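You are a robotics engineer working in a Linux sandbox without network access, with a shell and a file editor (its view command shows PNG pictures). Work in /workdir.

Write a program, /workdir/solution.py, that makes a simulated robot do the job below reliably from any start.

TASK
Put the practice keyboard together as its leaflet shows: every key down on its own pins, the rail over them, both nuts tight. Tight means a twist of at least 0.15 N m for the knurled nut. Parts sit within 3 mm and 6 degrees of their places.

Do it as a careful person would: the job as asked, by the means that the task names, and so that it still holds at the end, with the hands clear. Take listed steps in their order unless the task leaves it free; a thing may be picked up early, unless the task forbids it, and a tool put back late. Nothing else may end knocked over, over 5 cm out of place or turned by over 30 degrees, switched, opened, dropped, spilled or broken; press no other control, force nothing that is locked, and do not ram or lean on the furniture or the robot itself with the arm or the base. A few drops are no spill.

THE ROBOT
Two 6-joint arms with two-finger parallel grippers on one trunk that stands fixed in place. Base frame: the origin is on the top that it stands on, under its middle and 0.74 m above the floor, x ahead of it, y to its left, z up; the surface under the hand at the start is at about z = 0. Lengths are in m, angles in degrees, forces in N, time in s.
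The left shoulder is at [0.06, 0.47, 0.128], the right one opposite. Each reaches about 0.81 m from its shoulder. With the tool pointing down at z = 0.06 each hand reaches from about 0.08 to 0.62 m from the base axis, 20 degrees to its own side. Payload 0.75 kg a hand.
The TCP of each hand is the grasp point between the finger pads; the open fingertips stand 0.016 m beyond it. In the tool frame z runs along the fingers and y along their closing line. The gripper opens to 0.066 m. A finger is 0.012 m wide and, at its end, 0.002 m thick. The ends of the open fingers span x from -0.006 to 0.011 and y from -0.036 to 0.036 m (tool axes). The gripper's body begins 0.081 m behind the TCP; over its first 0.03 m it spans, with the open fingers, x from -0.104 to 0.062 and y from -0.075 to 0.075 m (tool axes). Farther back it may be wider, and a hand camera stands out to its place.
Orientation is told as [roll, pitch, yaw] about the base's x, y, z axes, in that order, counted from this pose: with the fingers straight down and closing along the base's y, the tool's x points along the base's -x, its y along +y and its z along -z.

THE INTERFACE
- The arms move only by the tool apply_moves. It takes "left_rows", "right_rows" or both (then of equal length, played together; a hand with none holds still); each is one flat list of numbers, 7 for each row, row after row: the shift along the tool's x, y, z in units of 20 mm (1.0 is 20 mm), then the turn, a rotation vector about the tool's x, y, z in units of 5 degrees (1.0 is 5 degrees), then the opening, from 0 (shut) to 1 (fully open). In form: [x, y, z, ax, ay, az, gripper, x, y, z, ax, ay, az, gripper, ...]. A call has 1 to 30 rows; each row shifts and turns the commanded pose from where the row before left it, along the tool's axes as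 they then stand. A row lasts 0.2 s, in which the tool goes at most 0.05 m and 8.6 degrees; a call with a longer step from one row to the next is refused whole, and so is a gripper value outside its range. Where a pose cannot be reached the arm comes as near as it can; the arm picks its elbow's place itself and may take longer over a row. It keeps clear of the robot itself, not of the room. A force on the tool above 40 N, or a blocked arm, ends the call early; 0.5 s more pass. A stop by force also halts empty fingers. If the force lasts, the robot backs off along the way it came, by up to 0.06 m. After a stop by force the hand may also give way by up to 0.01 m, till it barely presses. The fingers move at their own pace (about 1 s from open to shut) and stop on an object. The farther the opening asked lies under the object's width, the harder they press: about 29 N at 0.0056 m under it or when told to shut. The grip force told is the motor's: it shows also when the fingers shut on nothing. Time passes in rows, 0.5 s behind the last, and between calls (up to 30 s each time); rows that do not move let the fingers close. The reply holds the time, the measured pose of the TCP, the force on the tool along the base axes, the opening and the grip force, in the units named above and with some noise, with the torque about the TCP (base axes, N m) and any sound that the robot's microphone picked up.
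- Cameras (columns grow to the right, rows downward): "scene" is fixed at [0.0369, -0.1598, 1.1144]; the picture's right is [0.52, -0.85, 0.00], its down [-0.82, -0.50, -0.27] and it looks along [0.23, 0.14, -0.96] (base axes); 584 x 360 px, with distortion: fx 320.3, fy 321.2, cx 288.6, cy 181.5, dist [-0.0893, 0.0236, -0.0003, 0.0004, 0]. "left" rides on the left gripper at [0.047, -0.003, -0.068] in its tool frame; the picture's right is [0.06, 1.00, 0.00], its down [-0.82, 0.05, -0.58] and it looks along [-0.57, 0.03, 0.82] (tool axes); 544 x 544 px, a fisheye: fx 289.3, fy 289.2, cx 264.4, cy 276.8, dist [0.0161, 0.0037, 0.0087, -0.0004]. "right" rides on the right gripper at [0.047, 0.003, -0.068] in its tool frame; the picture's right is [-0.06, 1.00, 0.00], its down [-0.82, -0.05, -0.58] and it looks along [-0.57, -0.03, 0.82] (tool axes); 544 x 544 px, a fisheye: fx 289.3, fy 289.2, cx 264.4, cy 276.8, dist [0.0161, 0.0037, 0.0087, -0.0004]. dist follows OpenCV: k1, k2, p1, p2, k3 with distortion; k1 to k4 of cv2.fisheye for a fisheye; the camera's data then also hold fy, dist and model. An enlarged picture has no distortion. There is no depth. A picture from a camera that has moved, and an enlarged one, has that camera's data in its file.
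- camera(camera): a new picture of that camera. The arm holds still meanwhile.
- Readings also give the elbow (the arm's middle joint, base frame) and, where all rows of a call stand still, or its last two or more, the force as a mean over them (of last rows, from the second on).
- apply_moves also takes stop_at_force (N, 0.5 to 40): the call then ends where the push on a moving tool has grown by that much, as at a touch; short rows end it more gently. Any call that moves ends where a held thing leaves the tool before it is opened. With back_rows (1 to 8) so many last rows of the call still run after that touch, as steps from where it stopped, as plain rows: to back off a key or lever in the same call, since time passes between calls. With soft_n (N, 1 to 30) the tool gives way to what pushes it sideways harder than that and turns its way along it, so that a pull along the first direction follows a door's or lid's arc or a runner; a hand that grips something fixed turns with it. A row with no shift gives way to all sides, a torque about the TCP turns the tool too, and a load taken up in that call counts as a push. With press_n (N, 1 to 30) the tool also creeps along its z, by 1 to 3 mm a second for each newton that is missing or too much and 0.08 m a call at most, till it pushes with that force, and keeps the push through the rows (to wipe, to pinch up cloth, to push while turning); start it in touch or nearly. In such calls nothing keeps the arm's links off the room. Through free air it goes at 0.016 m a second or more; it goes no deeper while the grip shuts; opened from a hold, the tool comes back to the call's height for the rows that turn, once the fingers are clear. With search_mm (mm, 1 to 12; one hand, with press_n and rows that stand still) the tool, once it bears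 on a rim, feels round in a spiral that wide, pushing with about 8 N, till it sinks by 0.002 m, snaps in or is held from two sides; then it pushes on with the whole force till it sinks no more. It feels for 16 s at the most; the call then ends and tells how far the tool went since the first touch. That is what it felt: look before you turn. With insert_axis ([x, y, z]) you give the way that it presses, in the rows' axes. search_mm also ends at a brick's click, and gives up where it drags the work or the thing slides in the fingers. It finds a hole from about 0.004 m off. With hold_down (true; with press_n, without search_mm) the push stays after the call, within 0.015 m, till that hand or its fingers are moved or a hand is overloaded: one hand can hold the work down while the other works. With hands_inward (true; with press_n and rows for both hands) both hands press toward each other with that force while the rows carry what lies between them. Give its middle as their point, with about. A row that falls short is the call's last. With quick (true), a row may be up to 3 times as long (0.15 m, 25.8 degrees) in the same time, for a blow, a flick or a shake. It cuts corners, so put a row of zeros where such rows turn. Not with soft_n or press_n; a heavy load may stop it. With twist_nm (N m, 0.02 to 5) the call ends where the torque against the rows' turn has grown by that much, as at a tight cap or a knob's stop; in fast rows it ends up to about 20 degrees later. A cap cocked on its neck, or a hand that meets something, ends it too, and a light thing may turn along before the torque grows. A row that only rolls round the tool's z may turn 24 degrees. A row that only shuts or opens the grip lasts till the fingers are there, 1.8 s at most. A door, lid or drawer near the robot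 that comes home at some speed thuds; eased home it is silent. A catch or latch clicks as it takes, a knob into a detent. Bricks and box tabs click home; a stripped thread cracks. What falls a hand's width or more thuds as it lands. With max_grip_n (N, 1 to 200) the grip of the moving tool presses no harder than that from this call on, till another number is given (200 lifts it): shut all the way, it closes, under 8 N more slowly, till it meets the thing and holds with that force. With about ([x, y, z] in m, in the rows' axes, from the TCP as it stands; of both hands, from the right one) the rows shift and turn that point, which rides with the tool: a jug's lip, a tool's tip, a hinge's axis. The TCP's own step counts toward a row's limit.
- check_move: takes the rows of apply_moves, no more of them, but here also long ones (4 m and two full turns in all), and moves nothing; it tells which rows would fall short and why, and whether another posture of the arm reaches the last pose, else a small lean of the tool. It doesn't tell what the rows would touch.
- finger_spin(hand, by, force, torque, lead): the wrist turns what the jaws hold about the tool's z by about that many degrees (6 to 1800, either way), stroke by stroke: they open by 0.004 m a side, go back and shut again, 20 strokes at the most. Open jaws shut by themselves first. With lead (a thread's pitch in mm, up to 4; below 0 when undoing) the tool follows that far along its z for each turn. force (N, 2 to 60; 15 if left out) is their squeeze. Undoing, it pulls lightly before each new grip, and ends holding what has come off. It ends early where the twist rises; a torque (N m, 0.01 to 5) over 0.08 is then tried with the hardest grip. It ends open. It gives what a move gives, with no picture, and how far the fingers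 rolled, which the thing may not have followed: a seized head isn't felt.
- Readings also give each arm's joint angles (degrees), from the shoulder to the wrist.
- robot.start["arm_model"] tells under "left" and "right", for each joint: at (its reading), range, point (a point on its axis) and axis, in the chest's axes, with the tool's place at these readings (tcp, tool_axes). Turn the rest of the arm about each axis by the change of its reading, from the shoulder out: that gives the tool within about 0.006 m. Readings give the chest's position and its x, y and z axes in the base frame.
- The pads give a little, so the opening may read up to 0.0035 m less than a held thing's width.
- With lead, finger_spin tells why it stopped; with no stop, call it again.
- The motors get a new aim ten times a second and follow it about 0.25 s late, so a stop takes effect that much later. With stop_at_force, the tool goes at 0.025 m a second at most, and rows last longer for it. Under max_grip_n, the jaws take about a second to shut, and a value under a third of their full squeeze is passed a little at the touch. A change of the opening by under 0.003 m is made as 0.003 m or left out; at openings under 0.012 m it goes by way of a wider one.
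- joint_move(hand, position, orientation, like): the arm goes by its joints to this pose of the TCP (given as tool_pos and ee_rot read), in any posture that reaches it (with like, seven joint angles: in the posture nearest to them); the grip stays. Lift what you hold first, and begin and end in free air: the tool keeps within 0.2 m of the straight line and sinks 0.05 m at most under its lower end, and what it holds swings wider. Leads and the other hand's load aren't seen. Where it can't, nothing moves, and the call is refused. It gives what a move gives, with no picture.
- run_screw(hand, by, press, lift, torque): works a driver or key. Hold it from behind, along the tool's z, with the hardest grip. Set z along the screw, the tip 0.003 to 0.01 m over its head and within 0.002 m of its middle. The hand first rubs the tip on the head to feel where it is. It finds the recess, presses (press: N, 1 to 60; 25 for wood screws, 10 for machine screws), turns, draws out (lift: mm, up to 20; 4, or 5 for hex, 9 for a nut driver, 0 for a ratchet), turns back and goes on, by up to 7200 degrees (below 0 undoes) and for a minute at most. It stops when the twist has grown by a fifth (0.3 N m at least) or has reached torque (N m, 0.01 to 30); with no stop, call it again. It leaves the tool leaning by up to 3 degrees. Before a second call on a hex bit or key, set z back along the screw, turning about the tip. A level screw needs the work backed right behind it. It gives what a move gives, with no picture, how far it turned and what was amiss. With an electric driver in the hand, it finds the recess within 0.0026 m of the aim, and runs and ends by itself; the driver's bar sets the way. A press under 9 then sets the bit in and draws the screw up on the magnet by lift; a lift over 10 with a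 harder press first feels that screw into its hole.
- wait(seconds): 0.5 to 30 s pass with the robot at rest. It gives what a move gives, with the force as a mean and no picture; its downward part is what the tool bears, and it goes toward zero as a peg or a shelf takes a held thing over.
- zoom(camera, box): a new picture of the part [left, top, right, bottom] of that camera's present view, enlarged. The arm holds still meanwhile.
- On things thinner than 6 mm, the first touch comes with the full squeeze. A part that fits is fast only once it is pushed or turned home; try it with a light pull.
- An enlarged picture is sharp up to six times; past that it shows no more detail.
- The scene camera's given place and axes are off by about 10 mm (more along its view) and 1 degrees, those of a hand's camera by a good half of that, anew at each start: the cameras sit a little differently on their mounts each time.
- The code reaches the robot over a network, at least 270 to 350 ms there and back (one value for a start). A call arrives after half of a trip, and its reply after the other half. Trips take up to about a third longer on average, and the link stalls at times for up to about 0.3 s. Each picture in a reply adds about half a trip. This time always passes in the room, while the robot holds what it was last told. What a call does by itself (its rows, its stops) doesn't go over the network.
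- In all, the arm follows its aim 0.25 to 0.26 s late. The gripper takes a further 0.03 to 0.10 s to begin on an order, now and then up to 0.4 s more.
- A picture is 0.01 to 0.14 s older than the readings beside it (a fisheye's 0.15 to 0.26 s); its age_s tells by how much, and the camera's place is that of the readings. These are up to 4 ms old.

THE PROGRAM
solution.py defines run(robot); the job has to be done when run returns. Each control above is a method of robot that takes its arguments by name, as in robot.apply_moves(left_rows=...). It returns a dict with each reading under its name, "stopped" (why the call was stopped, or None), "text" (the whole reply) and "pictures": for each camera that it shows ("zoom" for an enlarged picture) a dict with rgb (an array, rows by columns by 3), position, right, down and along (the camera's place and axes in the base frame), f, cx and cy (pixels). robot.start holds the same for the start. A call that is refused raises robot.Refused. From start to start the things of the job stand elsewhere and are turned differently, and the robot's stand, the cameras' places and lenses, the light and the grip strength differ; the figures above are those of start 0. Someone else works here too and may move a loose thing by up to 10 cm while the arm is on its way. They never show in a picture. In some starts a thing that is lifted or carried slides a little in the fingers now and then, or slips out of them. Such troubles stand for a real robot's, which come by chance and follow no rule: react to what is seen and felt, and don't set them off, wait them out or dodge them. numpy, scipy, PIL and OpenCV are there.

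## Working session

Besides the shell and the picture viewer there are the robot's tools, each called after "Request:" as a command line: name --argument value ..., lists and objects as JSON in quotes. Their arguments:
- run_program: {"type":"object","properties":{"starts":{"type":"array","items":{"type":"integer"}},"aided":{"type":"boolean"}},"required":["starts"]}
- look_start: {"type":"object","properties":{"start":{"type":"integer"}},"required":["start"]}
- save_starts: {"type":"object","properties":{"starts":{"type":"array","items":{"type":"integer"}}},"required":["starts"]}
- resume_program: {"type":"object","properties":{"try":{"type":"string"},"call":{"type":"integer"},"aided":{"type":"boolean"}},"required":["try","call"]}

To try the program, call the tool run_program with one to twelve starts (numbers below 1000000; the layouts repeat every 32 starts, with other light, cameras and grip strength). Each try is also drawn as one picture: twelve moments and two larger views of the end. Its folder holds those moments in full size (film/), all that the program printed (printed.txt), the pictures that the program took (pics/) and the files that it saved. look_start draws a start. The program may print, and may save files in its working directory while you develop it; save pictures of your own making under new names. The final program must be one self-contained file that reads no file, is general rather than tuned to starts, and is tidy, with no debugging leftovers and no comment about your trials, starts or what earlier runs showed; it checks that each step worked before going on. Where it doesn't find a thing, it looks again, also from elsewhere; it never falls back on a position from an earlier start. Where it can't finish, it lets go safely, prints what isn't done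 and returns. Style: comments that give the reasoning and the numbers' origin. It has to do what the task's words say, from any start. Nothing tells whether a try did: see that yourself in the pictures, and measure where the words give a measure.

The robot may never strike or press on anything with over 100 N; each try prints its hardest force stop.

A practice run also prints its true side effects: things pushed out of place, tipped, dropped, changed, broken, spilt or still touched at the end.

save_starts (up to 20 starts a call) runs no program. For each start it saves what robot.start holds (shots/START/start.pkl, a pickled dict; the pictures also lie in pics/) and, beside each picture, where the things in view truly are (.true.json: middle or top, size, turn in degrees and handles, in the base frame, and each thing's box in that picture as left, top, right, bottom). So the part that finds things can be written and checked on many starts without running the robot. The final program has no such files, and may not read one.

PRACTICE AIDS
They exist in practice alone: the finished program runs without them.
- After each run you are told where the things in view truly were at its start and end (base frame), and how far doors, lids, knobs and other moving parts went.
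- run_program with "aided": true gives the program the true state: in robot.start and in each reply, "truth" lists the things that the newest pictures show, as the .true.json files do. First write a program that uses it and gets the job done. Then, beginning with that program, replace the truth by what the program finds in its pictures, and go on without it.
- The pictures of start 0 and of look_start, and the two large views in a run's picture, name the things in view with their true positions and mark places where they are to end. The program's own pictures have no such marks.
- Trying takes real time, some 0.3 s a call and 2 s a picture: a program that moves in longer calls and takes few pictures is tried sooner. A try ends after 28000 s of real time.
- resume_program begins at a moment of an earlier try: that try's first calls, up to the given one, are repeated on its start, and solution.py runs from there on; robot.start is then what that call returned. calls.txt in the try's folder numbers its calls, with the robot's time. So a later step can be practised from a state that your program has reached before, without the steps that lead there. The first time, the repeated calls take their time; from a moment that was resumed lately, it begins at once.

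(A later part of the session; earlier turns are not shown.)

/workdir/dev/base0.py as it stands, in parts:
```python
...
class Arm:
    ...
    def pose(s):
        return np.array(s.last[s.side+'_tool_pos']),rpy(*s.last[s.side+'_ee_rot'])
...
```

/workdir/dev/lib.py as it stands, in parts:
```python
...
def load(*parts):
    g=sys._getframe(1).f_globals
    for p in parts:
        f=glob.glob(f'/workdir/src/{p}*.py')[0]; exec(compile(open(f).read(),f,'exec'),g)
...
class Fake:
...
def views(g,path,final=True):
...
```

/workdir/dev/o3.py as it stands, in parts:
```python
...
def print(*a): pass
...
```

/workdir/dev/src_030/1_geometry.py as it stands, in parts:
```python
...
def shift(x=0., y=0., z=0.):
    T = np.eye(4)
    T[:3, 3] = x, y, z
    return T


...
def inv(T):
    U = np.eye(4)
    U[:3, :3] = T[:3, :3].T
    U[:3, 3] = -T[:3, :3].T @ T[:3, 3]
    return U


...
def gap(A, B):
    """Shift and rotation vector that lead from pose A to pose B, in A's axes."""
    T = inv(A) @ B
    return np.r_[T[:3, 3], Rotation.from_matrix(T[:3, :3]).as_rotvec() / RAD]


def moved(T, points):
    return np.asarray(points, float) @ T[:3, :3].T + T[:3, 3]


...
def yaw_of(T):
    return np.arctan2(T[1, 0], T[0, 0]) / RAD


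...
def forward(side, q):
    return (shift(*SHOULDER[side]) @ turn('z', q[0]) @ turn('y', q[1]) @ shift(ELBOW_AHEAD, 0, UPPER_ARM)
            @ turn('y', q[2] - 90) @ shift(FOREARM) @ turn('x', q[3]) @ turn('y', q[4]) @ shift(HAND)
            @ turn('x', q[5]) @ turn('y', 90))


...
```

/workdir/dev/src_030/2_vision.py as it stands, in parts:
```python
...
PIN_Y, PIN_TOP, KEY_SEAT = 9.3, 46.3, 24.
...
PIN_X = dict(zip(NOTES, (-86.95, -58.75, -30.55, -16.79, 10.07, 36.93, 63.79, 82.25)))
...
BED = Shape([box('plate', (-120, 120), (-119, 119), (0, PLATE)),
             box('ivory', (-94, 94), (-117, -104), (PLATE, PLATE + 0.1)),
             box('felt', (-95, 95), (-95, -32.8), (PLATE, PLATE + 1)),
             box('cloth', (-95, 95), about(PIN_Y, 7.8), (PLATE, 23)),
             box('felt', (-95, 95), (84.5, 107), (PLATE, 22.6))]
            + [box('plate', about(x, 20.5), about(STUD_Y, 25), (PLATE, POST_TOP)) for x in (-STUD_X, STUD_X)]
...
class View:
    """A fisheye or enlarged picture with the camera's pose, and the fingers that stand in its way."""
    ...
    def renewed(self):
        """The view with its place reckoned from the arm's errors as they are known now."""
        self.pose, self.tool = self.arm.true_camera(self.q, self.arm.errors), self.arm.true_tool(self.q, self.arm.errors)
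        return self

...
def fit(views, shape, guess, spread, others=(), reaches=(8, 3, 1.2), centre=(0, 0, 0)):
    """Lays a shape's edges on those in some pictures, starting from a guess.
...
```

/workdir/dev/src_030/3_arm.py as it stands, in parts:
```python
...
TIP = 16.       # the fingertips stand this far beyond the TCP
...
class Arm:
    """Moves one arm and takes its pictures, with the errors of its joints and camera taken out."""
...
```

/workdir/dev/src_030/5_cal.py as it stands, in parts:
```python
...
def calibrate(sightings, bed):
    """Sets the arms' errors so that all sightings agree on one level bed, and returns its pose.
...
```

```bash
cd /workdir; grep -v anchor runs/030_start221/log.txt | sed -n 17,60p | cut -c1-200; echo ======; awk '/^rail /{f=1} f' runs/030_start200/log.txt | cut -c1-520 | head -40
```

```text
  found pink [309.65 253.97   0.  ] -94 0 tilt 0 err 3
red right -18/90/0/0 goal t 186.2
  sight 36 0.90 [ 0.11 -0.5   0.25  0.07  0.   -0.14] 0.95
  sight 37 0.89 [-0.14 -0.16 -0.11 -0.04 -0.    0.01] 0.70
  down 0.7 0.8 0.1
  width 12.1 13
  held 38 0.82 3 [ 0.47  0.05  0.73  0.48 -0.01 -0.03]
   track [0. 0.] [0.79 0.  ] [0.79 0.  ]
  held 39 unmoved
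  bed 39 ['0.79'] [ 0.8   0.05  0.41 -0.03  0.02  0.06]
   track [0. 0.] [0.99 0.91] [0.99 0.91]
  held 40 unmoved
  bed 40 ['0.56'] [ 0.14  0.17  0.61 -0.02  0.02 -0.03]
  settled [ 0.28 -0.16 28.62] ([0.249, -0.123, 0.062], 1, 89.0)
   track [-14.    0.4] [0.94 0.86] [-0.02  0.02]
  held 41 0.97 1 [-0.16 -0.74  1.23 -0.67 -0.02  0.14]
  bed 41 ['0.90'] [ 0.03 -0.11  0.52  0.01  0.02 -0.07]
  off [-0.02 -5.79 22.49 13.1  -0.58 -0.26] [-0.5, -2.7, 16.1] ([0.25, -0.123, 0.054], 13, 89.0)
  RETRY False
   track [0. 0.] [0.96 0.87] [0.96 0.87]
  held 42 unmoved
  bed 42 ['0.84'] [ 0.02 -0.09  0.7   0.01  0.04  0.02]
  settled [-0.59  0.27 26.91] ([0.248, -0.123, 0.061], 0, 89.0)
   track [-14.    0.4] [0.76 0.8 ] [ 0.29 -0.  ]
  held 43 0.98 1 [-0.1   0.08  0.9  -1.14  0.01  0.21]
  bed 43 ['0.83'] [ 0.01  0.18  0.82  0.01  0.05 -0.04]
  off [-0.2  -6.02 22.38 12.31 -0.36  0.26] [-2.9, -2.1, 18.0] ([0.25, -0.123, 0.054], 12, 89.0)
  RETRY False
red: it has turned too far in the fingers
   track [0. 0.] [0.27 0.94] [0.27 0.94]
  held 44 unmoved
  bed 45 ['0.51'] [-0.44 -0.8   0.18 -0.18 -0.23  0.03]
  review red 0.48 [ 2.38 -2.3   0.23  0.05 -1.57 -0.28]
  found red [  91.19 -123.38    0.14] 1 0 tilt 2 err 6
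red right -18/90/0/0 goal t 389.1
  sight 48 0.94 [-0.4  -0.04  0.34 -0.07 -0.    0.04] 0.94
  sight 49 1.00 [ 0.09 -0.03 -0.25  0.05 -0.    0.01] 0.70
  down 0.2 -0.3 0.8
  width 12.1 13
  held 50 0.99 1 [ 0.52  2.49  0.53  0.43 -0.01 -0.18]
   track [0. 0.] [0.92 0.88] [0.92 0.88]
  held 51 unmoved
  bed 51 ['0.80'] [ 0.03  0.59  0.37 -0.01  0.01  0.07]
   track [0. 0.] [0.99 0.93] [0.99 0.93]
======
rail left 0/90/-20/0 goal t 1128.3
   anchor left [ 0.01 -0.2  -0.3   0.1   0.1   0.  ]
  sight 164 0.53 [ 1.09 -5.56  0.86 -0.17  0.02  0.26] 
  sight 165 0.85 [-0.23  0.06 -2.3  -0.02 -0.08 -0.01] 
  down 0.5 0.4 0.2
  width 20.8 22
  held 166 0.86 1 [ 0.11  0.05 -0.93 -0.01 -0.16  0.47]
  held 167 0.50 7 [-0.09  0.08 -0.1   0.31 -0.01  0.02]
  bed 167 ['0.60'] [-0.19  0.36 -0.24 -0.35 -0.    0.12]
  held 168 0.51 3 [ 0.    0.02 -0.15  0.1  -0.02 -0.09]
  bed 168 ['0.71'] [-0.02 -0.44 -0.24 -0.36  0.    0.04]
  settled [ 0.1  -0.4  31.01] ([0.348, -0.037, 0.086], 1, 84.0)
   rub 1 [ 2.35  1.22 26.06] [-5.4, 8.2, 0.5]
   rub 2 [ 3.97  1.49 26.09] [-6.2, 8.5, 1.2]
   rub 3 [ 4.07  1.4  25.94] [-6.3, 8.1, 0.8]
   rub 4 [ 4.83  1.21 25.88] [-6.0, 8.1, 1.2]
   rub 5 [ 5.99  1.44 25.83] [-6.4, 8.4, 0.7]
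   rub 6 [ 6.94  2.09 25.48] [-6.5, 7.6, 1.3]
   rub 7 [ 8.2   0.9  24.97] [-6.0, 6.6, 1.2]
  held 169 0.49 7 [-0.09  0.32  0.59  1.31  0.02  0.  ]
  bed 169 ['0.74'] [ 0.2   0.3  -0.25 -0.39  0.03  0.02]
  off [-1.18  8.35 24.83  1.67  0.61 -0.15] [-6.0, 6.6, 1.2] ([0.348, -0.046, 0.081], 0, 83.0)
  RETRY False
  held 170 0.57 3 [ 0.07  0.04  0.14  0.11  0.   -0.05]
  bed 170 ['0.69'] [-0.35  0.11 -0.28 -0.37  0.04  0.06]
  settled [ 0.24  0.22 32.4 ] ([0.348, -0.037, 0.087], 1, 84.0)
   rub 1 [ 1.92  0.72 26.04] [-6.0, 9.3, 2.3]
   rub 2 [ 2.12  0.76 25.71] [-4.9, 8.3, 2.4]
   rub 3 [ 3.92  1.83 25.67] [-6.5, 9.0, 2.5]
   rub 4 [ 5.36  1.91 25.68] [-6.7, 8.6, 1.9]
   rub 5 [ 5.44  1.83 25.52] [-5.1, 9.4, 2.9]
   rub 6 [ 5.53  2.14 25.29] [-6.0, 10.3, 2.7]
   rub 7 [ 6.65  1.2  24.83] [-6.4, 8.7, 1.8]
  held 171 0.43 7 [-0.05  0.25  0.77  1.05  0.03  0.02]
  bed 171 ['0.68'] [ 0.11  0.02 -0.36 -0.39  0.07 -0.05]
  off [-1.74  6.66 25.66  1.19  0.37  0.34] [-6.4, 8.7, 1.8] ([0.349, -0.044, 0.081], 0, 84.0)
  RETRY False
  held 172 0.54 3 [0.01 0.04 0.22 0.14 0.01 0.06]
  bed 172 ['0.64'] [-0.05 -0.11 -0.14 -0.39  0.08 -0.06]
  settled [-0.16 -0.34 31.42] ([0.348, -0.037, 0.086], 1, 83.0)
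```

```bash
cd /workdir; grep -n -B14 -A16 "did not follow" runs/030_start193/log.txt | cut -c1-520 | head -70; cat dev/n1.py dev/n10.py
```

```text
389-  bed 164 ['0.51'] [-0.15 -0.   -0.28 -0.22 -0.01  0.06]
390-  settled [ 0.11 -0.05 18.99] ([0.352, -0.039, 0.068], 0, 136.0)
391-   peck 0 [0. 0.] [ 0.2   1.41 13.5 ] 12.0
392-   peck 1 [-0.22  0.2 ] [-0.23  0.14  9.58] -0.3
393-  pushed 1 [0.11 0.49 5.57] 130 right
394-  held 165 0.91 1 [ 0.49  0.13 -0.25  0.01 -0.01 -0.  ]
395-  bed 165 ['0.39', '0.40'] [-0.41  0.35 -0.45 -0.22 -0.04  0.14]
396-  off [  0.4    0.26   4.84   1.95  -0.29 150.78] [-0.5, 1.5, -0.4] ([0.352, -0.039, 0.068], 0, 136.0)
397-  bed 166 ['0.40', '0.40'] [-0.05  0.27 -1.35 -0.09  0.27  0.19]
398-  SEATED 166 0.83 [ 1.25 -0.11  7.5   0.19  0.3  -0.19] ([0.352, -0.039, 0.068], 0, 136.0)
399-tighten left 35 -1.0 t 1069.2
400-   anchor left [ 0.14 -0.37 -0.56 -0.1   0.14  0.04]
401-  bed 167 ['0.42', '0.42'] [-0.6   0.69 -0.18  0.53 -0.17 -0.58]
402-    TEXT t: 1538.3 | left_tool_pos: [0.1398, -0.0443, 0.1016] | left_ee_rot: [1.9, 4.8, 74.8] | left_force: [4.8, 5.3, 38.2] | left_ft_torque: [0.64, 0.59, -0.15] | left_opening: 0.038 | left_grasp_force: 0.1 | left_joint angles: [79.7, 32.7, 0.0, 66.5, 3.9, 77.3, 153.6] | left_elbow: [0.098, 0.261, 0.3479] | right_tool_pos: [0.2705, -0.4738, 0.2039] | right_ee_rot: [-0.8, 2.0, 0.5] | right_force: [-0.2, 0.3, -0.6] | right_ft_tor [ 2.09 -2.56 -1.02  0.41  0.83  0.62]
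403:nut: the arm did not follow
404-    TEXT t: 1542.5 | left_tool_pos: [0.1186, -0.0472, 0.1105] | left_ee_rot: [2.9, 3.6, 73.1] | left_force: [-1.4, 9.8, -1.6] | left_ft_torque: [-0.16, -0.04, -0.03] | left_opening: 0.046 | left_grasp_force: 0.0 | left_joint angles: [81.9, 33.5, 0.0, 63.4, 4.2, 81.0, 154.3] | left_elbow: [0.09, 0.257, 0.3459] | right_tool_pos: [0.2706, -0.4739, 0.2039] | right_ee_rot: [-0.8, 2.0, 0.4] | right_force: [-0.8, 0.6, -0.4] | right_ft_t [-2.21  3.07  1.67 -0.32 -0.72 -0.67]
405:nut: the arm did not follow
406-   anchor left [ 0.05 -0.04 -0.1  -0.1   0.63  0.03]
407-   anchor right [-0.33  0.09 -0.44  0.09  0.14 -0.43]
408-  bed 169 ['0.55'] [ 1.07 -1.22 -0.46 -0.59 -0.06  0.3 ]
409-  review nut 0.77 [-0.6   0.59 -2.8  -0.15 -0.17 -0.  ]
410-tighten left 35 -1.0 t 1557.7
411-   anchor left [ 0.23  0.06 -0.33 -0.   -0.12  0.23]
412-  bed 171 ['0.34', '0.33'] [-0.84  1.33  0.25  0.58 -0.18 -0.3 ]
413-   grip 22.8 [-0.1  -0.24  1.12] ([0.352, -0.039, 0.068], 0, 136.0)
414-   stroke 1619.0 q6 84 None [-0.3, 0.01, 0.06] [-1.88 -1.16  5.22] ([0.352, -0.039, 0.068], 0, 136.0) 0
415-  bed 172 ['0.50'] [-0.35  0.21 -0.92 -0.47 -0.28  0.37]
416-   grip 23.6 [-0.52  1.11  2.32] ([0.352, -0.039, 0.068], 0, 136.0)
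417-   stroke 1637.8 q6 84 None [-0.26, -0.09, 0.06] [-2.34  0.37  4.17] ([0.352, -0.039, 0.068], 0, 136.0) 0
418-  bed 173 ['0.50'] [ 0.28 -0.42 -0.87 -0.46 -0.27 -0.11]
419-   grip 23.9 [ 1.01  1.08 -0.24] ([0.352, -0.039, 0.068], 0, 136.0)
420-   stroke 1658.5 q6 84 None [0.06, 0.01, 0.01] [0.05 0.51 6.29] ([0.352, -0.039, 0.068], 0, 136.0) 0
421-  bed 174 ['0.50'] [-0.11  0.07 -0.93 -0.42 -0.29 -0.  ]
import sys; sys.path.insert(0,'dev')
from lib import *
load(1,2,3,4,5,6,7)
np.set_printoptions(precision=1,suppress=True,linewidth=200)
run=glob.glob(f'runs/{sys.argv[1]}')[0]; C=pickle.load(open(run+'/calls.pkl','rb')); lo,hi=int(sys.argv[2]),int(sys.argv[3])
for side,n,t,cmd,q,lag,F,M,w,o in C:
    if lo<=n<=hi:
        A=forward(side,cmd[-1].astype(float)); B=forward(side,q)
        print(n,t,len(cmd)-1,'at',moved(B,[0,0,12]),'cmd-at',moved(A,[0,0,12])-moved(B,[0,0,12]),'dq',cmd[-1]-q,'F',F,'w%.1f'%w)
print(q)
import sys; sys.path.insert(0,'dev')
from lib import *
load(1,2,3,4,5,6,7)
run=glob.glob(f'runs/{sys.argv[1]}')[0]; C=pickle.load(open(run+'/calls.pkl','rb')); lo,hi=int(sys.argv[2]),int(sys.argv[3])
for side,n,t,cmd,q,lag,F,M,w,o in C:
    if lo<=n<=hi and side==sys.argv[4]:
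        print(n,t,len(cmd)-1,'q',q,'dq',(cmd[-1]-q).round(1),'lag',lag.round(1).tolist())
```

```bash
cd /workdir; grep -n "^cal" runs/030_start221/log.txt; grep -v "anchor\|track" runs/030_start221/log.txt | grep "settled\|off \|held.*\[\|^red" | cut -c1-150 | sed -n 8,60p; cat dev/show.py; python3 dev/show.py 030_start221 3 1 37 38 40 41 50 52
```

```text
8:cal 18 [0.27 0.17 0.32 0.15 0.12 0.05] [251.64 -38.77] 89.2747631540665
  off [-0.2  -6.02 22.38 12.31 -0.36  0.26] [-2.9, -2.1, 18.0] ([0.25, -0.123, 0.054], 12, 89.0)
red: it has turned too far in the fingers
red right -18/90/0/0 goal t 389.1
  held 50 0.99 1 [ 0.52  2.49  0.53  0.43 -0.01 -0.18]
  settled [-0.81  0.1  29.59] ([0.248, -0.124, 0.063], 0, 89.0)
  held 53 0.93 1 [-0.26 -0.62  1.33 -0.76  0.02  0.41]
  off [-0.64 -5.34 22.33 17.87 -0.38  0.16] [-0.2, -2.0, 16.4] ([0.25, -0.124, 0.053], 18, 89.0)
red: it has turned too far in the fingers
red right -18/90/0/0 goal t 490.6
  held 60 0.99 1 [ 0.49  2.82  0.66  0.45 -0.01 -0.12]
  settled [-0.14 -0.04 27.97] ([0.248, -0.123, 0.061], 0, 89.0)
  held 63 0.91 1 [-0.32 -0.42  1.32 -0.94 -0.    0.54]
  off [-1.15 -5.35 22.51 17.91 -0.38  0.37] [-0.2, -1.4, 12.1] ([0.25, -0.124, 0.054], 18, 89.0)
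red: it has turned too far in the fingers
red right -18/90/0/0 goal t 566.2
  held 70 1.00 1 [ 0.51  2.62  0.49  0.36 -0.01 -0.14]
  settled [ 0.07 -0.42 28.05] ([0.248, -0.123, 0.061], 0, 89.0)
  held 73 0.93 1 [-0.03 -0.71  1.12 -0.57 -0.01 -0.12]
  off [-0.23 -5.56 22.41 15.63 -0.46 -0.26] [1.8, 0.1, 9.2] ([0.25, -0.123, 0.054], 15, 89.0)
red: it has turned too far in the fingers
  held 74 0.96 1 [ 0.07 -0.28  0.28 -0.12 -0.01 -0.02]
red right -18/90/0/0 goal t 645.6
  held 80 1.00 1 [ 0.44  3.12  0.86  0.51 -0.01  0.05]
  settled [-0.36  0.72 27.84] ([0.247, -0.124, 0.061], 0, 89.0)
  held 83 0.91 1 [-0.29 -0.62  1.46 -0.54 -0.02  0.33]
  off [-1.28 -4.86 22.56 17.86 -0.26  0.56] [-1.0, -1.7, 11.6] ([0.25, -0.124, 0.054], 18, 89.0)
red: it has turned too far in the fingers
red right -18/90/0/0 goal t 730.6
  held 90 0.99 1 [0.43 2.38 0.41 0.52 0.   0.  ]
  settled [-0.18  0.16 27.84] ([0.248, -0.123, 0.061], 0, 89.0)
  held 93 0.94 1 [-0.16 -0.68  1.33 -0.65 -0.01  0.16]
  off [-0.95 -5.26 22.46 17.83 -0.33  0.17] [0.6, -0.6, 11.6] ([0.25, -0.123, 0.054], 18, 89.0)
red: it has turned too far in the fingers
red right -18/90/0/0 goal t 819.5
  held 100 0.99 1 [ 0.43  2.66  0.58  0.33 -0.    0.03]
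  settled [ 0.11  0.04 28.19] ([0.248, -0.124, 0.061], 0, 89.0)
  held 103 0.92 1 [-0.18 -0.78  1.41 -0.82 -0.03  0.22]
  off [-0.86 -5.16 22.58 17.87 -0.4   0.3 ] [-0.5, -1.8, 10.8] ([0.25, -0.124, 0.054], 18, 89.0)
red: it has turned too far in the fingers
import sys; sys.path.insert(0,'dev')
from lib import *
load(1,2,3,4,5,6,7)
run=glob.glob(f'runs/{sys.argv[1]}')[0]; cols=int(sys.argv[2]); sc=float(sys.argv[3])
A,V=views(globals(),run,final=False); ims=[]
for n in map(int,sys.argv[4:]):
    v=V[n]; im=cv2.resize(v.rgb,None,fx=sc,fy=sc,interpolation=cv2.INTER_CUBIC).clip(0,255).astype(np.uint8)
    F=[(BED if k=='bed' else SHAPES[k],T) for k,T in v.log['fits']]
    for i,(sh,T) in enumerate(F):
        e=find_edges(v,sh,T,[f for f in F if f[0] is not sh],1.2)
        if e is None: continue
        P,u,nn,s,off,score=e; w=(score*np.exp(-0.5*(off/np.hypot(0.24*s,0.6)[:,None])**2)).sum(1)
        for p,k in zip(u,w): cv2.circle(im,tuple(map(int,(p+0.5)*sc)),1,(0,255,255) if k>0.3 else (255,0,255),-1)
    cv2.putText(im,f'{n} {v.tag} {v.arm.side}',(3,16),0,0.6,(255,255,0),2); ims.append(im)
tile(ims,cols)
```

View /workdir/pics/m.png

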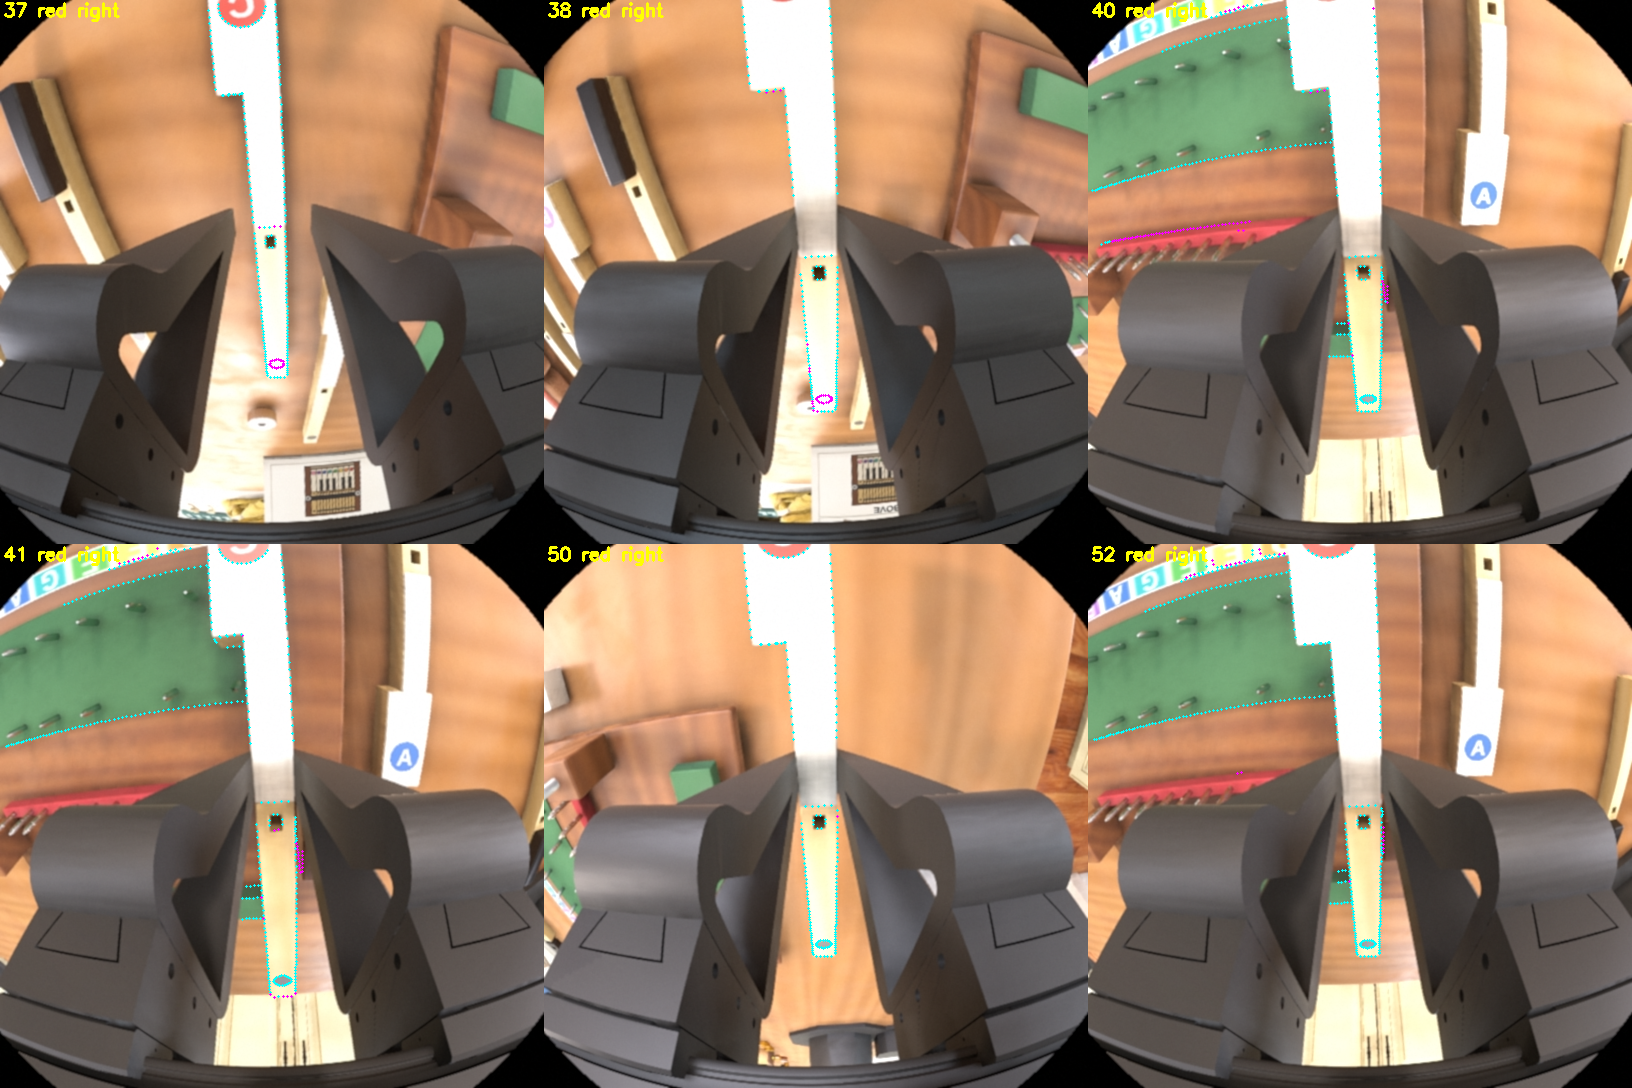

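```bash
cd /workdir; python3 dev/n1.py 030_start221 40 44; python3 dev/n10.py 030_start221 41 42 right; echo;  python3 dev/n1.py 029_start189 72 74; python3 dev/n10.py 029_start189 73 73 right; python3 - <<'E'
import pickle,numpy as np
np.set_printoptions(precision=2,suppress=True,linewidth=200)
for r in ('030_start221','029_start189'):
    S=pickle.load(open(f'runs/{r}/states.pkl','rb'))[0]; print(S['arms'][1][0])
E
```

```text
40 326.4 8 at [ 257.2 -129.3   64.4] cmd-at [1.  1.7 2.5] dq [-0.  -0.1 -0.3 -0.   0.  -0. ] F [0.9, 1.7, 3.0] w12.1
41 329.2 6 at [ 260.  -129.6   64.5] cmd-at [0.8 0.9 1.9] dq [ 0.1 -0.1 -0.3 -0.2  0.2  0.2] F [0.2, 0.5, 2.3] w12.1
41 331.3 6 at [ 259.3 -129.2   64.7] cmd-at [1.  0.6 1.6] dq [-0.2 -0.2 -0.1  0.2 -0.1 -0.2] F [-0.4, 0.7, 2.4] w12.1
41 333.7 8 at [ 262.2 -129.2   53. ] cmd-at [-3.   1.2 -4.9] dq [ 0.3  0.5  0.3  0.3 -0.6 -0.4] F [-0.5, -2.7, 16.1] w12.1
42 336.5 5 at [ 259.9 -129.7   57.3] cmd-at [ 2.   6.4 16.2] dq [ 0.1 -1.6 -1.1  0.2  0.4 -0.4] F [1.1, 0.6, -4.4] w12.1
42 338.5 6 at [ 260.9 -128.8   62. ] cmd-at [ 0.5  2.5 12.4] dq [ 0.2 -1.7 -0.1 -0.2  0.   0.2] F [3.3, 6.0, -1.7] w12.1
43 341.4 6 at [ 260.1 -128.8   62.9] cmd-at [1.7 0.9 2.9] dq [-0.2 -0.2 -0.4 -0.   0.2 -0.1] F [-0.9, 0.4, 2.5] w12.1
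43 343.4 6 at [ 261.  -129.1   64.3] cmd-at [1.1 1.3 1.9] dq [ 0.  -0.1 -0.3 -0.2  0.1  0.4] F [-0.1, 1.0, 1.4] w12.1
43 345.4 6 at [ 259.6 -127.6   64.4] cmd-at [2.3 0.1 1.6] dq [-0.3 -0.2 -0.1  0.1 -0.1 -0.7] F [0.1, 0.9, 1.6] w12.1
43 347.5 6 at [ 260.2 -128.8   62.5] cmd-at [2.3 0.9 3.4] dq [-0.2 -0.3 -0.3 -0.1  0.  -0.2] F [-0.3, 0.1, 1.3] w12.1
43 349.9 8 at [ 263.6 -128.3   52.2] cmd-at [-1.1  0.7 -3.8] dq [ 0.1  0.3  0.3  0.2 -0.7  0.4] F [-2.9, -2.1, 18.0] w12.1
44 352.8 6 at [ 261.9 -128.    60.7] cmd-at [ 2.9  5.4 16.1] dq [-0.  -1.7 -0.8 -0.   0.2 -0.3] F [0.3, 0.0, -4.2] w12.1
44 353.8 1 at [ 262.  -127.8   61.1] cmd-at [ 2.8  5.2 15.7] dq [-0.  -1.7 -0.8 -0.1  0.2 -0.2] F [0.5, 0.1, -4.4] w12.1
44 363.6 31 at [  90.  -143.6   35.9] cmd-at [-0.5  1.   1. ] dq [ 0.1 -0.1 -0.2  0.   0.1  0.1] F [0.7, -0.2, 1.8] w12.1
[ -0.1 -26.6 121.   -1.5  86.1   1.2]
41 329.2 6 q [  60.39   12.95  102.95   -1.69   64.22 -117.17] dq [ 0.1 -0.1 -0.3 -0.2  0.2  0.2] lag [[-0.1, -1.1, -0.7, -0.1, -0.1, -0.4], [0.1, -0.2, -0.2, 0.3, 0.2, 0.1]]
41 331.3 6 q [  60.69   13.1   102.69   -2.09   64.59 -116.79] dq [-0.2 -0.2 -0.1  0.2 -0.1 -0.2] lag [[-0.0, -1.1, -0.7, -0.2, 0.0, -0.4], [0.1, -0.1, -0.2, 0.3, 0.2, 0.1]]
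41 333.7 8 q [  60.15   13.94  103.94   -1.77   61.87 -117.01] dq [ 0.3  0.5  0.3  0.3 -0.6 -0.4] lag [[-0.1, -1.1, -0.7, -0.2, -0.0, -0.4], [0.1, -0.2, -0.1, 0.3, 0.2, 0.1]]
42 336.5 5 q [  60.38   13.67  103.42   -1.71   63.25 -117.03] dq [ 0.1 -1.6 -1.1  0.2  0.4 -0.4] lag [[-0.1, -1.1, -0.7, -0.2, -0.0, -0.4], [0.1, -0.2, -0.1, 0.3, 0.2, 0.1]]
42 338.5 6 q [  66.89   10.59  108.37  -16.53   57.53 -103.01] dq [ 0.2 -1.7 -0.1 -0.2  0.   0.2] lag [[-0.1, -1.3, -0.9, -0.2, -0.0, -0.4], [0.1, -0.2, -0.1, 0.3, 0.3, 0.1]]

72 579.7 8 at [ 258.  -128.7   63.6] cmd-at [0.3 0.2 1.6] dq [-0.  -0.3  0.1  0.  -0.1  0. ] F [0.6, 1.0, 3.0] w12.3
73 582.4 6 at [ 259.1 -129.7   63.3] cmd-at [ 0.1 -0.   1.4] dq [ 0.  -0.2 -0.1 -0.   0.1  0.2] F [1.0, 1.0, 2.0] w12.3
73 584.4 6 at [ 258.  -129.4   64.2] cmd-at [ 0.8 -0.4  0.6] dq [-0.2 -0.1  0.1  0.1 -0.1 -0. ] F [0.1, 1.7, 2.1] w12.3
73 586.5 6 at [ 258.2 -131.9   63.2] cmd-at [0.7 1.8 1.4] dq [ 0.  -0.  -0.2  0.1 -0.1  0.1] F [-0.1, -0.6, 2.2] w12.3
73 588.5 6 at [ 257.  -130.2   62.5] cmd-at [2.  0.7 2.3] dq [-0.2 -0.2 -0.2  0.1 -0.1 -0.2] F [-0.8, 0.3, 2.1] w12.3
73 590.6 6 at [ 258.3 -129.5   64.1] cmd-at [1.2 0.1 1.1] dq [-0.2 -0.1 -0.1  0.1  0.  -0.1] F [-0.2, 0.2, 2.7] w12.3
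73 593.0 8 at [ 258.1 -129.5   46.3] cmd-at [ 1.2 -0.1  0.7] dq [-0.1 -0.  -0.1 -0.1  0.   0.2] F [-0.3, 0.4, 3.0] w12.3
74 595.7 6 at [ 257.6 -130.6   36. ] cmd-at [1.4 0.7 1.7] dq [-0.  -0.1 -0.2 -0.2  0.   0.4] F [1.7, 2.6, 1.7] w12.3
74 596.9 1 at [ 258.3 -131.3   35.8] cmd-at [0.7 1.4 1.9] dq [ 0.  -0.1 -0.3  0.   0.1 -0.1] F [0.9, -0.2, 1.0] w19.2
74 599.2 7 at [ 259.  -130.9   85.1] cmd-at [ 1.9  3.6 13.2] dq [-0.  -1.4 -0.7  0.1  0.3 -0.1] F [1.1, 0.5, -3.2] w19.2
[ -0.3 -26.5 120.9  -1.6  85.8   0.9]
73 582.4 6 q [  60.39   13.01  103.1    -1.5    64.08 -117.44] dq [ 0.  -0.2 -0.1 -0.   0.1  0.2] lag [[-0.1, -1.3, -0.7, -0.1, -0.1, -0.4], [0.0, -0.1, -0.0, 0.3, 0.1, 0.1]]
73 584.4 6 q [  60.6    13.    102.93   -1.6    64.45 -117.2 ] dq [-0.2 -0.1  0.1  0.1 -0.1 -0. ] lag [[-0.1, -1.3, -0.7, -0.1, -0.0, -0.4], [0.0, -0.1, -0.1, 0.3, 0.1, 0.1]]
73 586.5 6 q [  60.4    12.88  103.32   -1.6    64.4  -117.38] dq [ 0.  -0.  -0.2  0.1 -0.1  0.1] lag [[-0.1, -1.3, -0.7, -0.1, -0.1, -0.4], [0.0, -0.1, 0.0, 0.3, 0.1, 0.1]]
73 588.5 6 q [  60.68   13.09  103.17   -1.6    64.35 -117.01] dq [-0.2 -0.2 -0.2  0.1 -0.1 -0.2] lag [[-0.1, -1.3, -0.7, -0.1, -0.1, -0.4], [0.0, -0.1, -0.1, 0.3, 0.1, 0.1]]
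73 590.6 6 q [  60.58   12.93  103.05   -1.65   64.25 -117.6 ] dq [-0.2 -0.1 -0.1  0.1  0.  -0.1] lag [[-0.1, -1.3, -0.7, -0.1, -0.1, -0.4], [0.0, -0.1, -0.1, 0.3, 0.1, 0.1]]
73 593.0 8 q [  60.49   14.46  104.62   -1.44   61.16 -117.91] dq [-0.1 -0.  -0.1 -0.1  0.   0.2] lag [[-0.2, -1.3, -0.7, -0.1, -0.0, -0.3], [0.0, -0.1, -0.1, 0.3, 0.1, 0.1]]
[-0.27  0.08 -0.25  1.31 -0.38 -1.77 -3.2  10.04 -5.69 -0.31  0.09 -0.01  0.01  0.55 -1.38]
[-0.26 -0.03 -0.14  1.41 -0.34 -1.32  0.37 -4.34  4.49 -0.41 -0.3  -0.3   0.02  0.42 -0.44]
```

```bash
cd /workdir; cat > dev/o5.py <<'E'
import sys; sys.path.insert(0,'dev')
from lib import *
load(1,2,3,4,5,6,7,8)
run=sys.argv[1]
A,V=views(globals(),run,final=False)
for n in map(int,sys.argv[2:]):
    v=V[n]; F=dict(v.log['fits']); k=[k for k in F if k!='bed'][0]; B=F.get('bed',B if 'B' in dir() else None)
    seat=B@shift(PIN_X.get(k,0),PIN_Y,KEY_SEAT)
    t=[(x['centre'],x['tilt']) for x in v.log['truth'] or [] if x['name'].startswith(k)]
    print(n,'tips',moved(inv(seat)@v.tool,[0,0,TIP]),'key',gap(seat,F[k]),'tips in key',moved(inv(F[k])@v.tool,[0,0,TIP]),t)
E
python3 dev/o5.py runs/030_start221 39 40 41 42 43 51 52 53; python3 dev/o5.py runs/029_start189 71 72 73
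```

```text
39 tips [ -2.65 -48.44  83.04] key [ -2.13 -31.13  76.53  -0.01   0.35  -0.34] tips in key [ -0.46 -17.31   6.51] [([0.274, -0.125, 0.11], 0)]
40 tips [ -0.51 -20.59  34.82] key [ 0.04 -3.25 28.39  0.26 -0.13 -0.26] tips in key [ -0.46 -17.31   6.51] [([0.247, -0.123, 0.062], 0)]
41 tips [ -0.49 -25.47  23.36] key [-0.02 -5.79 22.49 13.1  -0.58 -0.26] tips in key [ -0.35 -18.97   5.31] [([0.25, -0.123, 0.054], 13)]
42 tips [ -1.03 -25.14  32.46] key [-0.71 -6.16 27.18  0.08  0.33 -0.02] tips in key [ -0.35 -18.97   5.31] [([0.249, -0.123, 0.061], 0)]
43 tips [ -0.44 -27.89  22.39] key [-0.2  -6.02 22.38 12.31 -0.36  0.26] tips in key [ -0.33 -21.37   4.67] [([0.25, -0.123, 0.054], 12)]
51 tips [ -0.6  -51.04  84.85] key [ -0.16 -30.82  77.41  -0.02   0.34  -0.06] tips in key [ -0.46 -20.23   7.43] [([0.274, -0.123, 0.111], 0)]
52 tips [ -1.66 -25.51  36.78] key [-1.24 -5.27 29.37  0.05  0.19  0.05] tips in key [ -0.46 -20.23   7.43] [([0.248, -0.124, 0.063], 0)]
53 tips [ -0.94 -28.85  21.32] key [-0.64 -5.34 22.33 17.87 -0.38  0.16] tips in key [ -0.35 -22.69   6.26] [([0.25, -0.123, 0.053], 18)]
71 tips [ -2.75 -42.98  82.51] key [ -2.48 -24.82  75.1   -0.1    0.22  -0.41] tips in key [ -0.17 -18.18   7.38] [([0.268, -0.126, 0.109], 0)]
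72 tips [  0.61 -18.36  35.4 ] key [ 0.75 -0.19 28.02  0.01  0.11  0.06] tips in key [ -0.17 -18.18   7.38] [([0.243, -0.122, 0.062], 0)]
73 tips [  0.55 -18.88  17.98] key [ 0.58 -0.72 10.57 -0.1  -0.18  0.49] tips in key [ -0.17 -18.18   7.38] [([0.244, -0.123, 0.044], 0)]
```

```bash
cd /workdir; cat > dev/o6.py <<'E'
import sys; sys.path.insert(0,'dev')
from lib import *
load(1,2,3,4,5,6,7,8)
for run in sys.argv[1:]:
    try: log=sum((pickle.load(open(f,'rb')) for f in sorted(glob.glob(run+'/log*.pkl'))),[]); C=pickle.load(open(run+'/calls.pkl','rb')); S=pickle.load(open(run+'/states.pkl','rb'))[0]
    except Exception: continue
    last={}
    for side,n,t,cmd,q,*_ in C: last[n,side]=q
    for i,side in enumerate(('left','right')):
        D=[(n,(forward(side,l['q'])-forward(side,last[n,side]))[:3,3],gap(forward(side,last[n,side]),forward(side,l['q']))[3:],yaw_of(forward(side,l['q']))) for n,l in enumerate(log) if l['side']==side and (n,side) in last]
        d=np.array([x[1] for x in D])
        print(run[5:],side,'shift',S['arms'][i][2],'median',np.median(d,0),'p95',np.percentile(abs(d-np.median(d,0)),95,axis=0))
        if len(sys.argv)==2:
            for x in D[::3][:22]: print('   ',x[0],x[1],x[2],round(x[3]))
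E
python3 dev/o6.py runs/030_start221 | tail -24; python3 dev/o6.py runs/030* runs/029_start189
```

```text
    33 [ 0.08 -0.34  0.24] [ 0.02 -0.03  0.07] 69
030_start221 right shift [-2.7  -1.11 -0.76] median [ 2.25 -0.22 -0.15] p95 [3.14 2.89 1.68]
    9 [-0.43  0.31  1.55] [-0.01  0.02  0.06] 180
    12 [ 0.17  0.64 -0.87] [0.06 0.08 0.04] -180
    15 [-0.69  0.07  1.44] [-0.05  0.08  0.06] 180
    18 [4.06 2.67 0.1 ] [ 0.04 -0.06  0.04] 74
    21 [-0.26 -1.57  1.01] [0.02 0.04 0.05] -130
    24 [1.81 2.84 0.3 ] [0.07 0.01 0.01] 99
    36 [-0.09  0.17 -0.61] [0.06 0.05 0.02] -178
    39 [ 5.17 -0.16 -0.27] [-0.08 -0.06 -0.01] -2
    42 [ 5.7  -0.42  0.75] [-0.06  0.04  0.03] -2
    45 [ 0.24 -0.89 -0.66] [ 0.01  0.04 -0.02] -150
    48 [ 2.22 -2.74 -0.28] [-0.07  0.02  0.05] -90
    51 [ 5.16 -0.37 -0.21] [-0.08 -0.04 -0.01] -2
    54 [ 2.31 -2.76  0.54] [0.02 0.07 0.02] -91
    57 [-0.05  1.36  0.9 ] [-0.02  0.06  0.04] 140
    60 [ 2.37 -2.39 -0.25] [-0.01  0.04 -0.  ] -90
    63 [ 5.41 -0.01 -0.27] [-0.02 -0.04  0.05] -2
    66 [-0.49  0.69  1.24] [-0.03  0.06  0.06] -172
    69 [ 2.45 -2.59 -0.33] [-0.06  0.07  0.07] -90
    72 [ 4.83 -0.27 -0.17] [-0.06 -0.08  0.05] -2
    75 [-0.37  0.42 -0.24] [0.04 0.02 0.09] -179
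    78 [ 2.26 -2.61 -0.26] [-0.01  0.    0.03] -90
    81 [ 5.42 -0.15 -0.31] [ 0.   -0.01 -0.01] -2
030_start192 left shift [-0.3  -0.07 -0.35] median [0.18 0.02 0.37] p95 [0.37 0.36 0.46]
030_start192 right shift [-1.14 -0.37  1.18] median [-0.08 -0.03 -0.29] p95 [0.39 0.29 0.51]
030_start193 left shift [-0.22  0.05  0.28] median [ 0.22 -0.04 -0.34] p95 [0.33 0.37 0.53]
030_start193 right shift [ 1.2  -0.81  0.74] median [0.   0.08 0.26] p95 [0.32 0.36 0.47]
030_start195 left shift [-0.1  -0.27 -0.05] median [ 0.1   0.19 -0.04] p95 [0.33 0.34 0.33]
030_start195 right shift [ 0.4  -0.67  0.84] median [ 0.43  0.09 -0.27] p95 [1.38 0.71 0.54]
030_start196 left shift [-0.3   0.05  0.26] median [ 0.15 -0.11 -0.36] p95 [0.42 0.45 0.48]
030_start196 right shift [-1.31 -0.85  1.06] median [ 0.18 -0.23 -0.02] p95 [0.28 0.41 0.49]
030_start200 left shift [-0.3   0.15  0.06] median [ 0.33 -0.3  -0.13] p95 [0.3  0.48 0.55]
030_start200 right shift [-0.28 -1.41  1.32] median [ 0.12 -0.2  -0.2 ] p95 [0.32 0.4  0.37]
030_start201 left shift [-0.    0.23  0.06] median [ 0.02 -0.14 -0.  ] p95 [0.36 0.43 0.63]
030_start201 right shift [-0.88  0.41  1.02] median [ 0.04  0.42 -0.19] p95 [0.32 0.39 0.39]
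030_start204 left shift [ 0.02  0.33 -0.06] median [-0.08 -0.35  0.15] p95 [0.33 0.3  0.43]
030_start204 right shift [-0.94  1.18  0.85] median [ 0.17 -0.14  0.05] p95 [0.36 0.4  0.5 ]
030_start206 left shift [-0.08  0.25 -0.06] median [ 0.08 -0.18  0.01] p95 [0.35 0.46 0.46]
030_start206 right shift [1.12 1.41 0.92] median [-0.14  0.06  0.19] p95 [0.35 0.35 0.38]
030_start211 left shift [-0.04  0.06 -0.06] median [-0.03 -0.23  0.02] p95 [0.32 0.38 0.45]
030_start211 right shift [ 0.4  -0.7   1.01] median [-0.11 -0.6  -0.12] p95 [0.38 0.38 0.42]
030_start212 left shift [0.   0.05 0.26] median [ 0.   -0.07 -0.22] p95 [0.36 0.36 0.53]
030_start212 right shift [-1.02  0.95  0.95] median [ 0.05 -0.09  0.02] p95 [0.36 0.41 0.54]
030_start213 left shift [-0.18  0.07 -0.36] median [ 0.19 -0.15  0.31] p95 [0.38 0.33 0.42]
030_start213 right shift [1.35 0.08 1.17] median [-0.02 -0.27 -0.16] p95 [0.45 0.48 0.42]
030_start221 left shift [-0.1   0.27  0.16] median [ 0.03 -0.31 -0.03] p95 [0.4  0.43 0.3 ]
030_start221 right shift [-2.7  -1.11 -0.76] median [ 2.25 -0.22 -0.15] p95 [3.14 2.89 1.68]
029_start189 left shift [0.   0.17 0.26] median [ 0.13 -0.15 -0.26] p95 [0.41 0.4  0.45]
029_start189 right shift [0.3  1.45 1.13] median [ 0.36 -0.21 -0.1 ] p95 [0.39 0.36 0.48]
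```

```bash
cd /workdir; cat > dev/o7.py <<'E'
import sys; sys.path.insert(0,'dev')
from lib import *
load(1,2,3,4,5,6,7,8)
for run in sys.argv[1:]:
    log=pickle.load(open(run+'/log.pkl','rb'))[:36]; C=pickle.load(open(run+'/calls.pkl','rb')); S=pickle.load(open(run+'/states.pkl','rb'))[0]
    last={}
    for side,n,t,cmd,q,*_ in C: last[n,side]=q
    st=int(run.split('start')[1]); A={s:Arm(Fake(st),s) for s in ('left','right')}
    for a,(e,_,_) in zip(A.values(),S['arms']): a.errors=e
    sg=[]
    for n,l in list(enumerate(log))[18:]:
        l['pic']['rgb']=cv2.imdecode(l['jpg'],1)[...,::-1]; A[l['side']].width=l['width']; v=View(l['pic'],A[l['side']],l['q']); v.n=n
        T,q,H,_=fit([v],BED,S['bed'],(4,4,4,1,1,1),(),(4,2,1.2))
        if q>0.35: sg.append((v,inv(v.pose)@T,H))
    out=[]
    for mode in (0,1):
        if mode:
            for v,_,_ in sg: v.q=last[v.n,v.arm.side]
        bed=calibrate(sg,S['bed']); out.append(np.std([gap(bed,v.renewed().pose@seen) for v,seen,H in sg],0))
    print(run[5:],*out,A['right'].errors[6:9],flush=True)
E
OMP_NUM_THREADS=1 python3 dev/o7.py runs/030*; head -5 runs/030_start221/calls.txt | cut -c1-300; grep -n "camera" runs/030_start221/calls.txt | head -3; grep -rn "keys()" dev/*.py | head; grep -l "dict_keys" runs/*/printed.txt
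```

```text
030_start192 [0.21 0.14 0.25 0.12 0.13 0.08] [0.2  0.14 0.28 0.12 0.14 0.07] [-1.28 -4.9  -2.38]
030_start193 [0.16 0.27 0.41 0.2  0.11 0.06] [0.12 0.29 0.36 0.19 0.11 0.06] [4.89 2.75 0.03]
030_start195 [0.4  0.24 0.35 0.18 0.16 0.07] [0.44 0.26 0.35 0.18 0.15 0.06] [1.16 7.75 5.15]
030_start196 [0.45 0.28 0.37 0.2  0.12 0.06] [0.44 0.32 0.39 0.19 0.1  0.06] [  1.07   5.72 -10.89]
030_start200 [0.33 0.22 0.23 0.17 0.14 0.07] [0.42 0.26 0.3  0.17 0.15 0.09] [-1.03 -5.69  0.42]
030_start201 [0.42 0.3  0.5  0.2  0.14 0.06] [0.46 0.31 0.51 0.2  0.14 0.08] [-4.35  2.12  4.65]
030_start204 [0.48 0.23 0.45 0.19 0.23 0.08] [0.46 0.2  0.46 0.19 0.22 0.09] [-3.08  1.57 -1.7 ]
030_start206 [0.79 0.53 0.58 0.2  0.19 0.06] [0.77 0.54 0.58 0.2  0.19 0.07] [4.61 2.58 8.74]
030_start211 [0.61 0.35 0.55 0.25 0.22 0.06] [0.59 0.39 0.54 0.26 0.24 0.07] [-0.52  1.82  7.27]
030_start212 [0.34 0.25 0.32 0.16 0.14 0.08] [0.46 0.27 0.36 0.16 0.14 0.11] [ 4.52  5.71 -1.52]
030_start213 [0.45 0.24 0.36 0.21 0.16 0.08] [0.49 0.28 0.33 0.22 0.17 0.09] [-3.11  3.81  7.26]
030_start221 [0.27 0.17 0.33 0.15 0.11 0.05] [0.29 0.16 0.25 0.16 0.11 0.06] [-3.08  6.91 -6.15]
1 0.9 s joint_move
2 4.7 s apply_moves
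3 5.8 s joint_move
4 11.2 s apply_moves
5 11.6 s camera
5:5 11.6 s camera
8:8 15.8 s camera
11:11 20.2 s camera
runs/004_start0/printed.txt
```

```bash
cd /workdir; grep "dict_keys" runs/004_start0/printed.txt | cut -c1-900 | head -3; python3 - <<'E'
import pickle,numpy as np
l=pickle.load(open('runs/030_start221/log.pkl','rb'))
print({k:v for k,v in l[12]['pic'].items()})
E
grep -n "print" runs/004_start0/solution.py | head
```

```text
dict_keys(['stopped', 'text', 'taken', 'truth', 'pictures'])
{'position': array([ 0.324, -0.327,  0.282]), 'right': array([0.058 , 0.9983, 0.0109]), 'down': array([ 0.6463, -0.0459,  0.7618]), 'along': array([ 0.761 , -0.0372, -0.6478]), 'f': 289.3, 'cx': 264.4, 'cy': 276.8, 'fy': 289.2, 'dist': array([ 0.0161,  0.0037,  0.0087, -0.0004]), 'model': 'fisheye', 'age_s': 0.251}
3:np.set_printoptions(precision=4,suppress=True,linewidth=200)
31:        if verbose: print(s.side,'t',s.last['t'],'cmd',p,'err mm',np.round((q-p)*1000,1),'rot err',np.round(np.degrees(Rot.from_matrix(Q@R.T).as_rotvec()),1),'F',s.last[s.side+'_force'],'open',s.last[s.side+'_opening'],s.last['stopped'],list(s.last.get('pictures',{})))
34:    print(robot.start.get('truth'))
37:    print(L.last['text'])
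42:    r=robot.camera(camera='right'); print(r['text']); print(r.keys())
45:        print({k:(v.shape if k=='rgb' else v) for k,v in p.items()},r['text'])
50:        print({k:(v.shape if k=='rgb' else v) for k,v in p.items()},r['text'])
```

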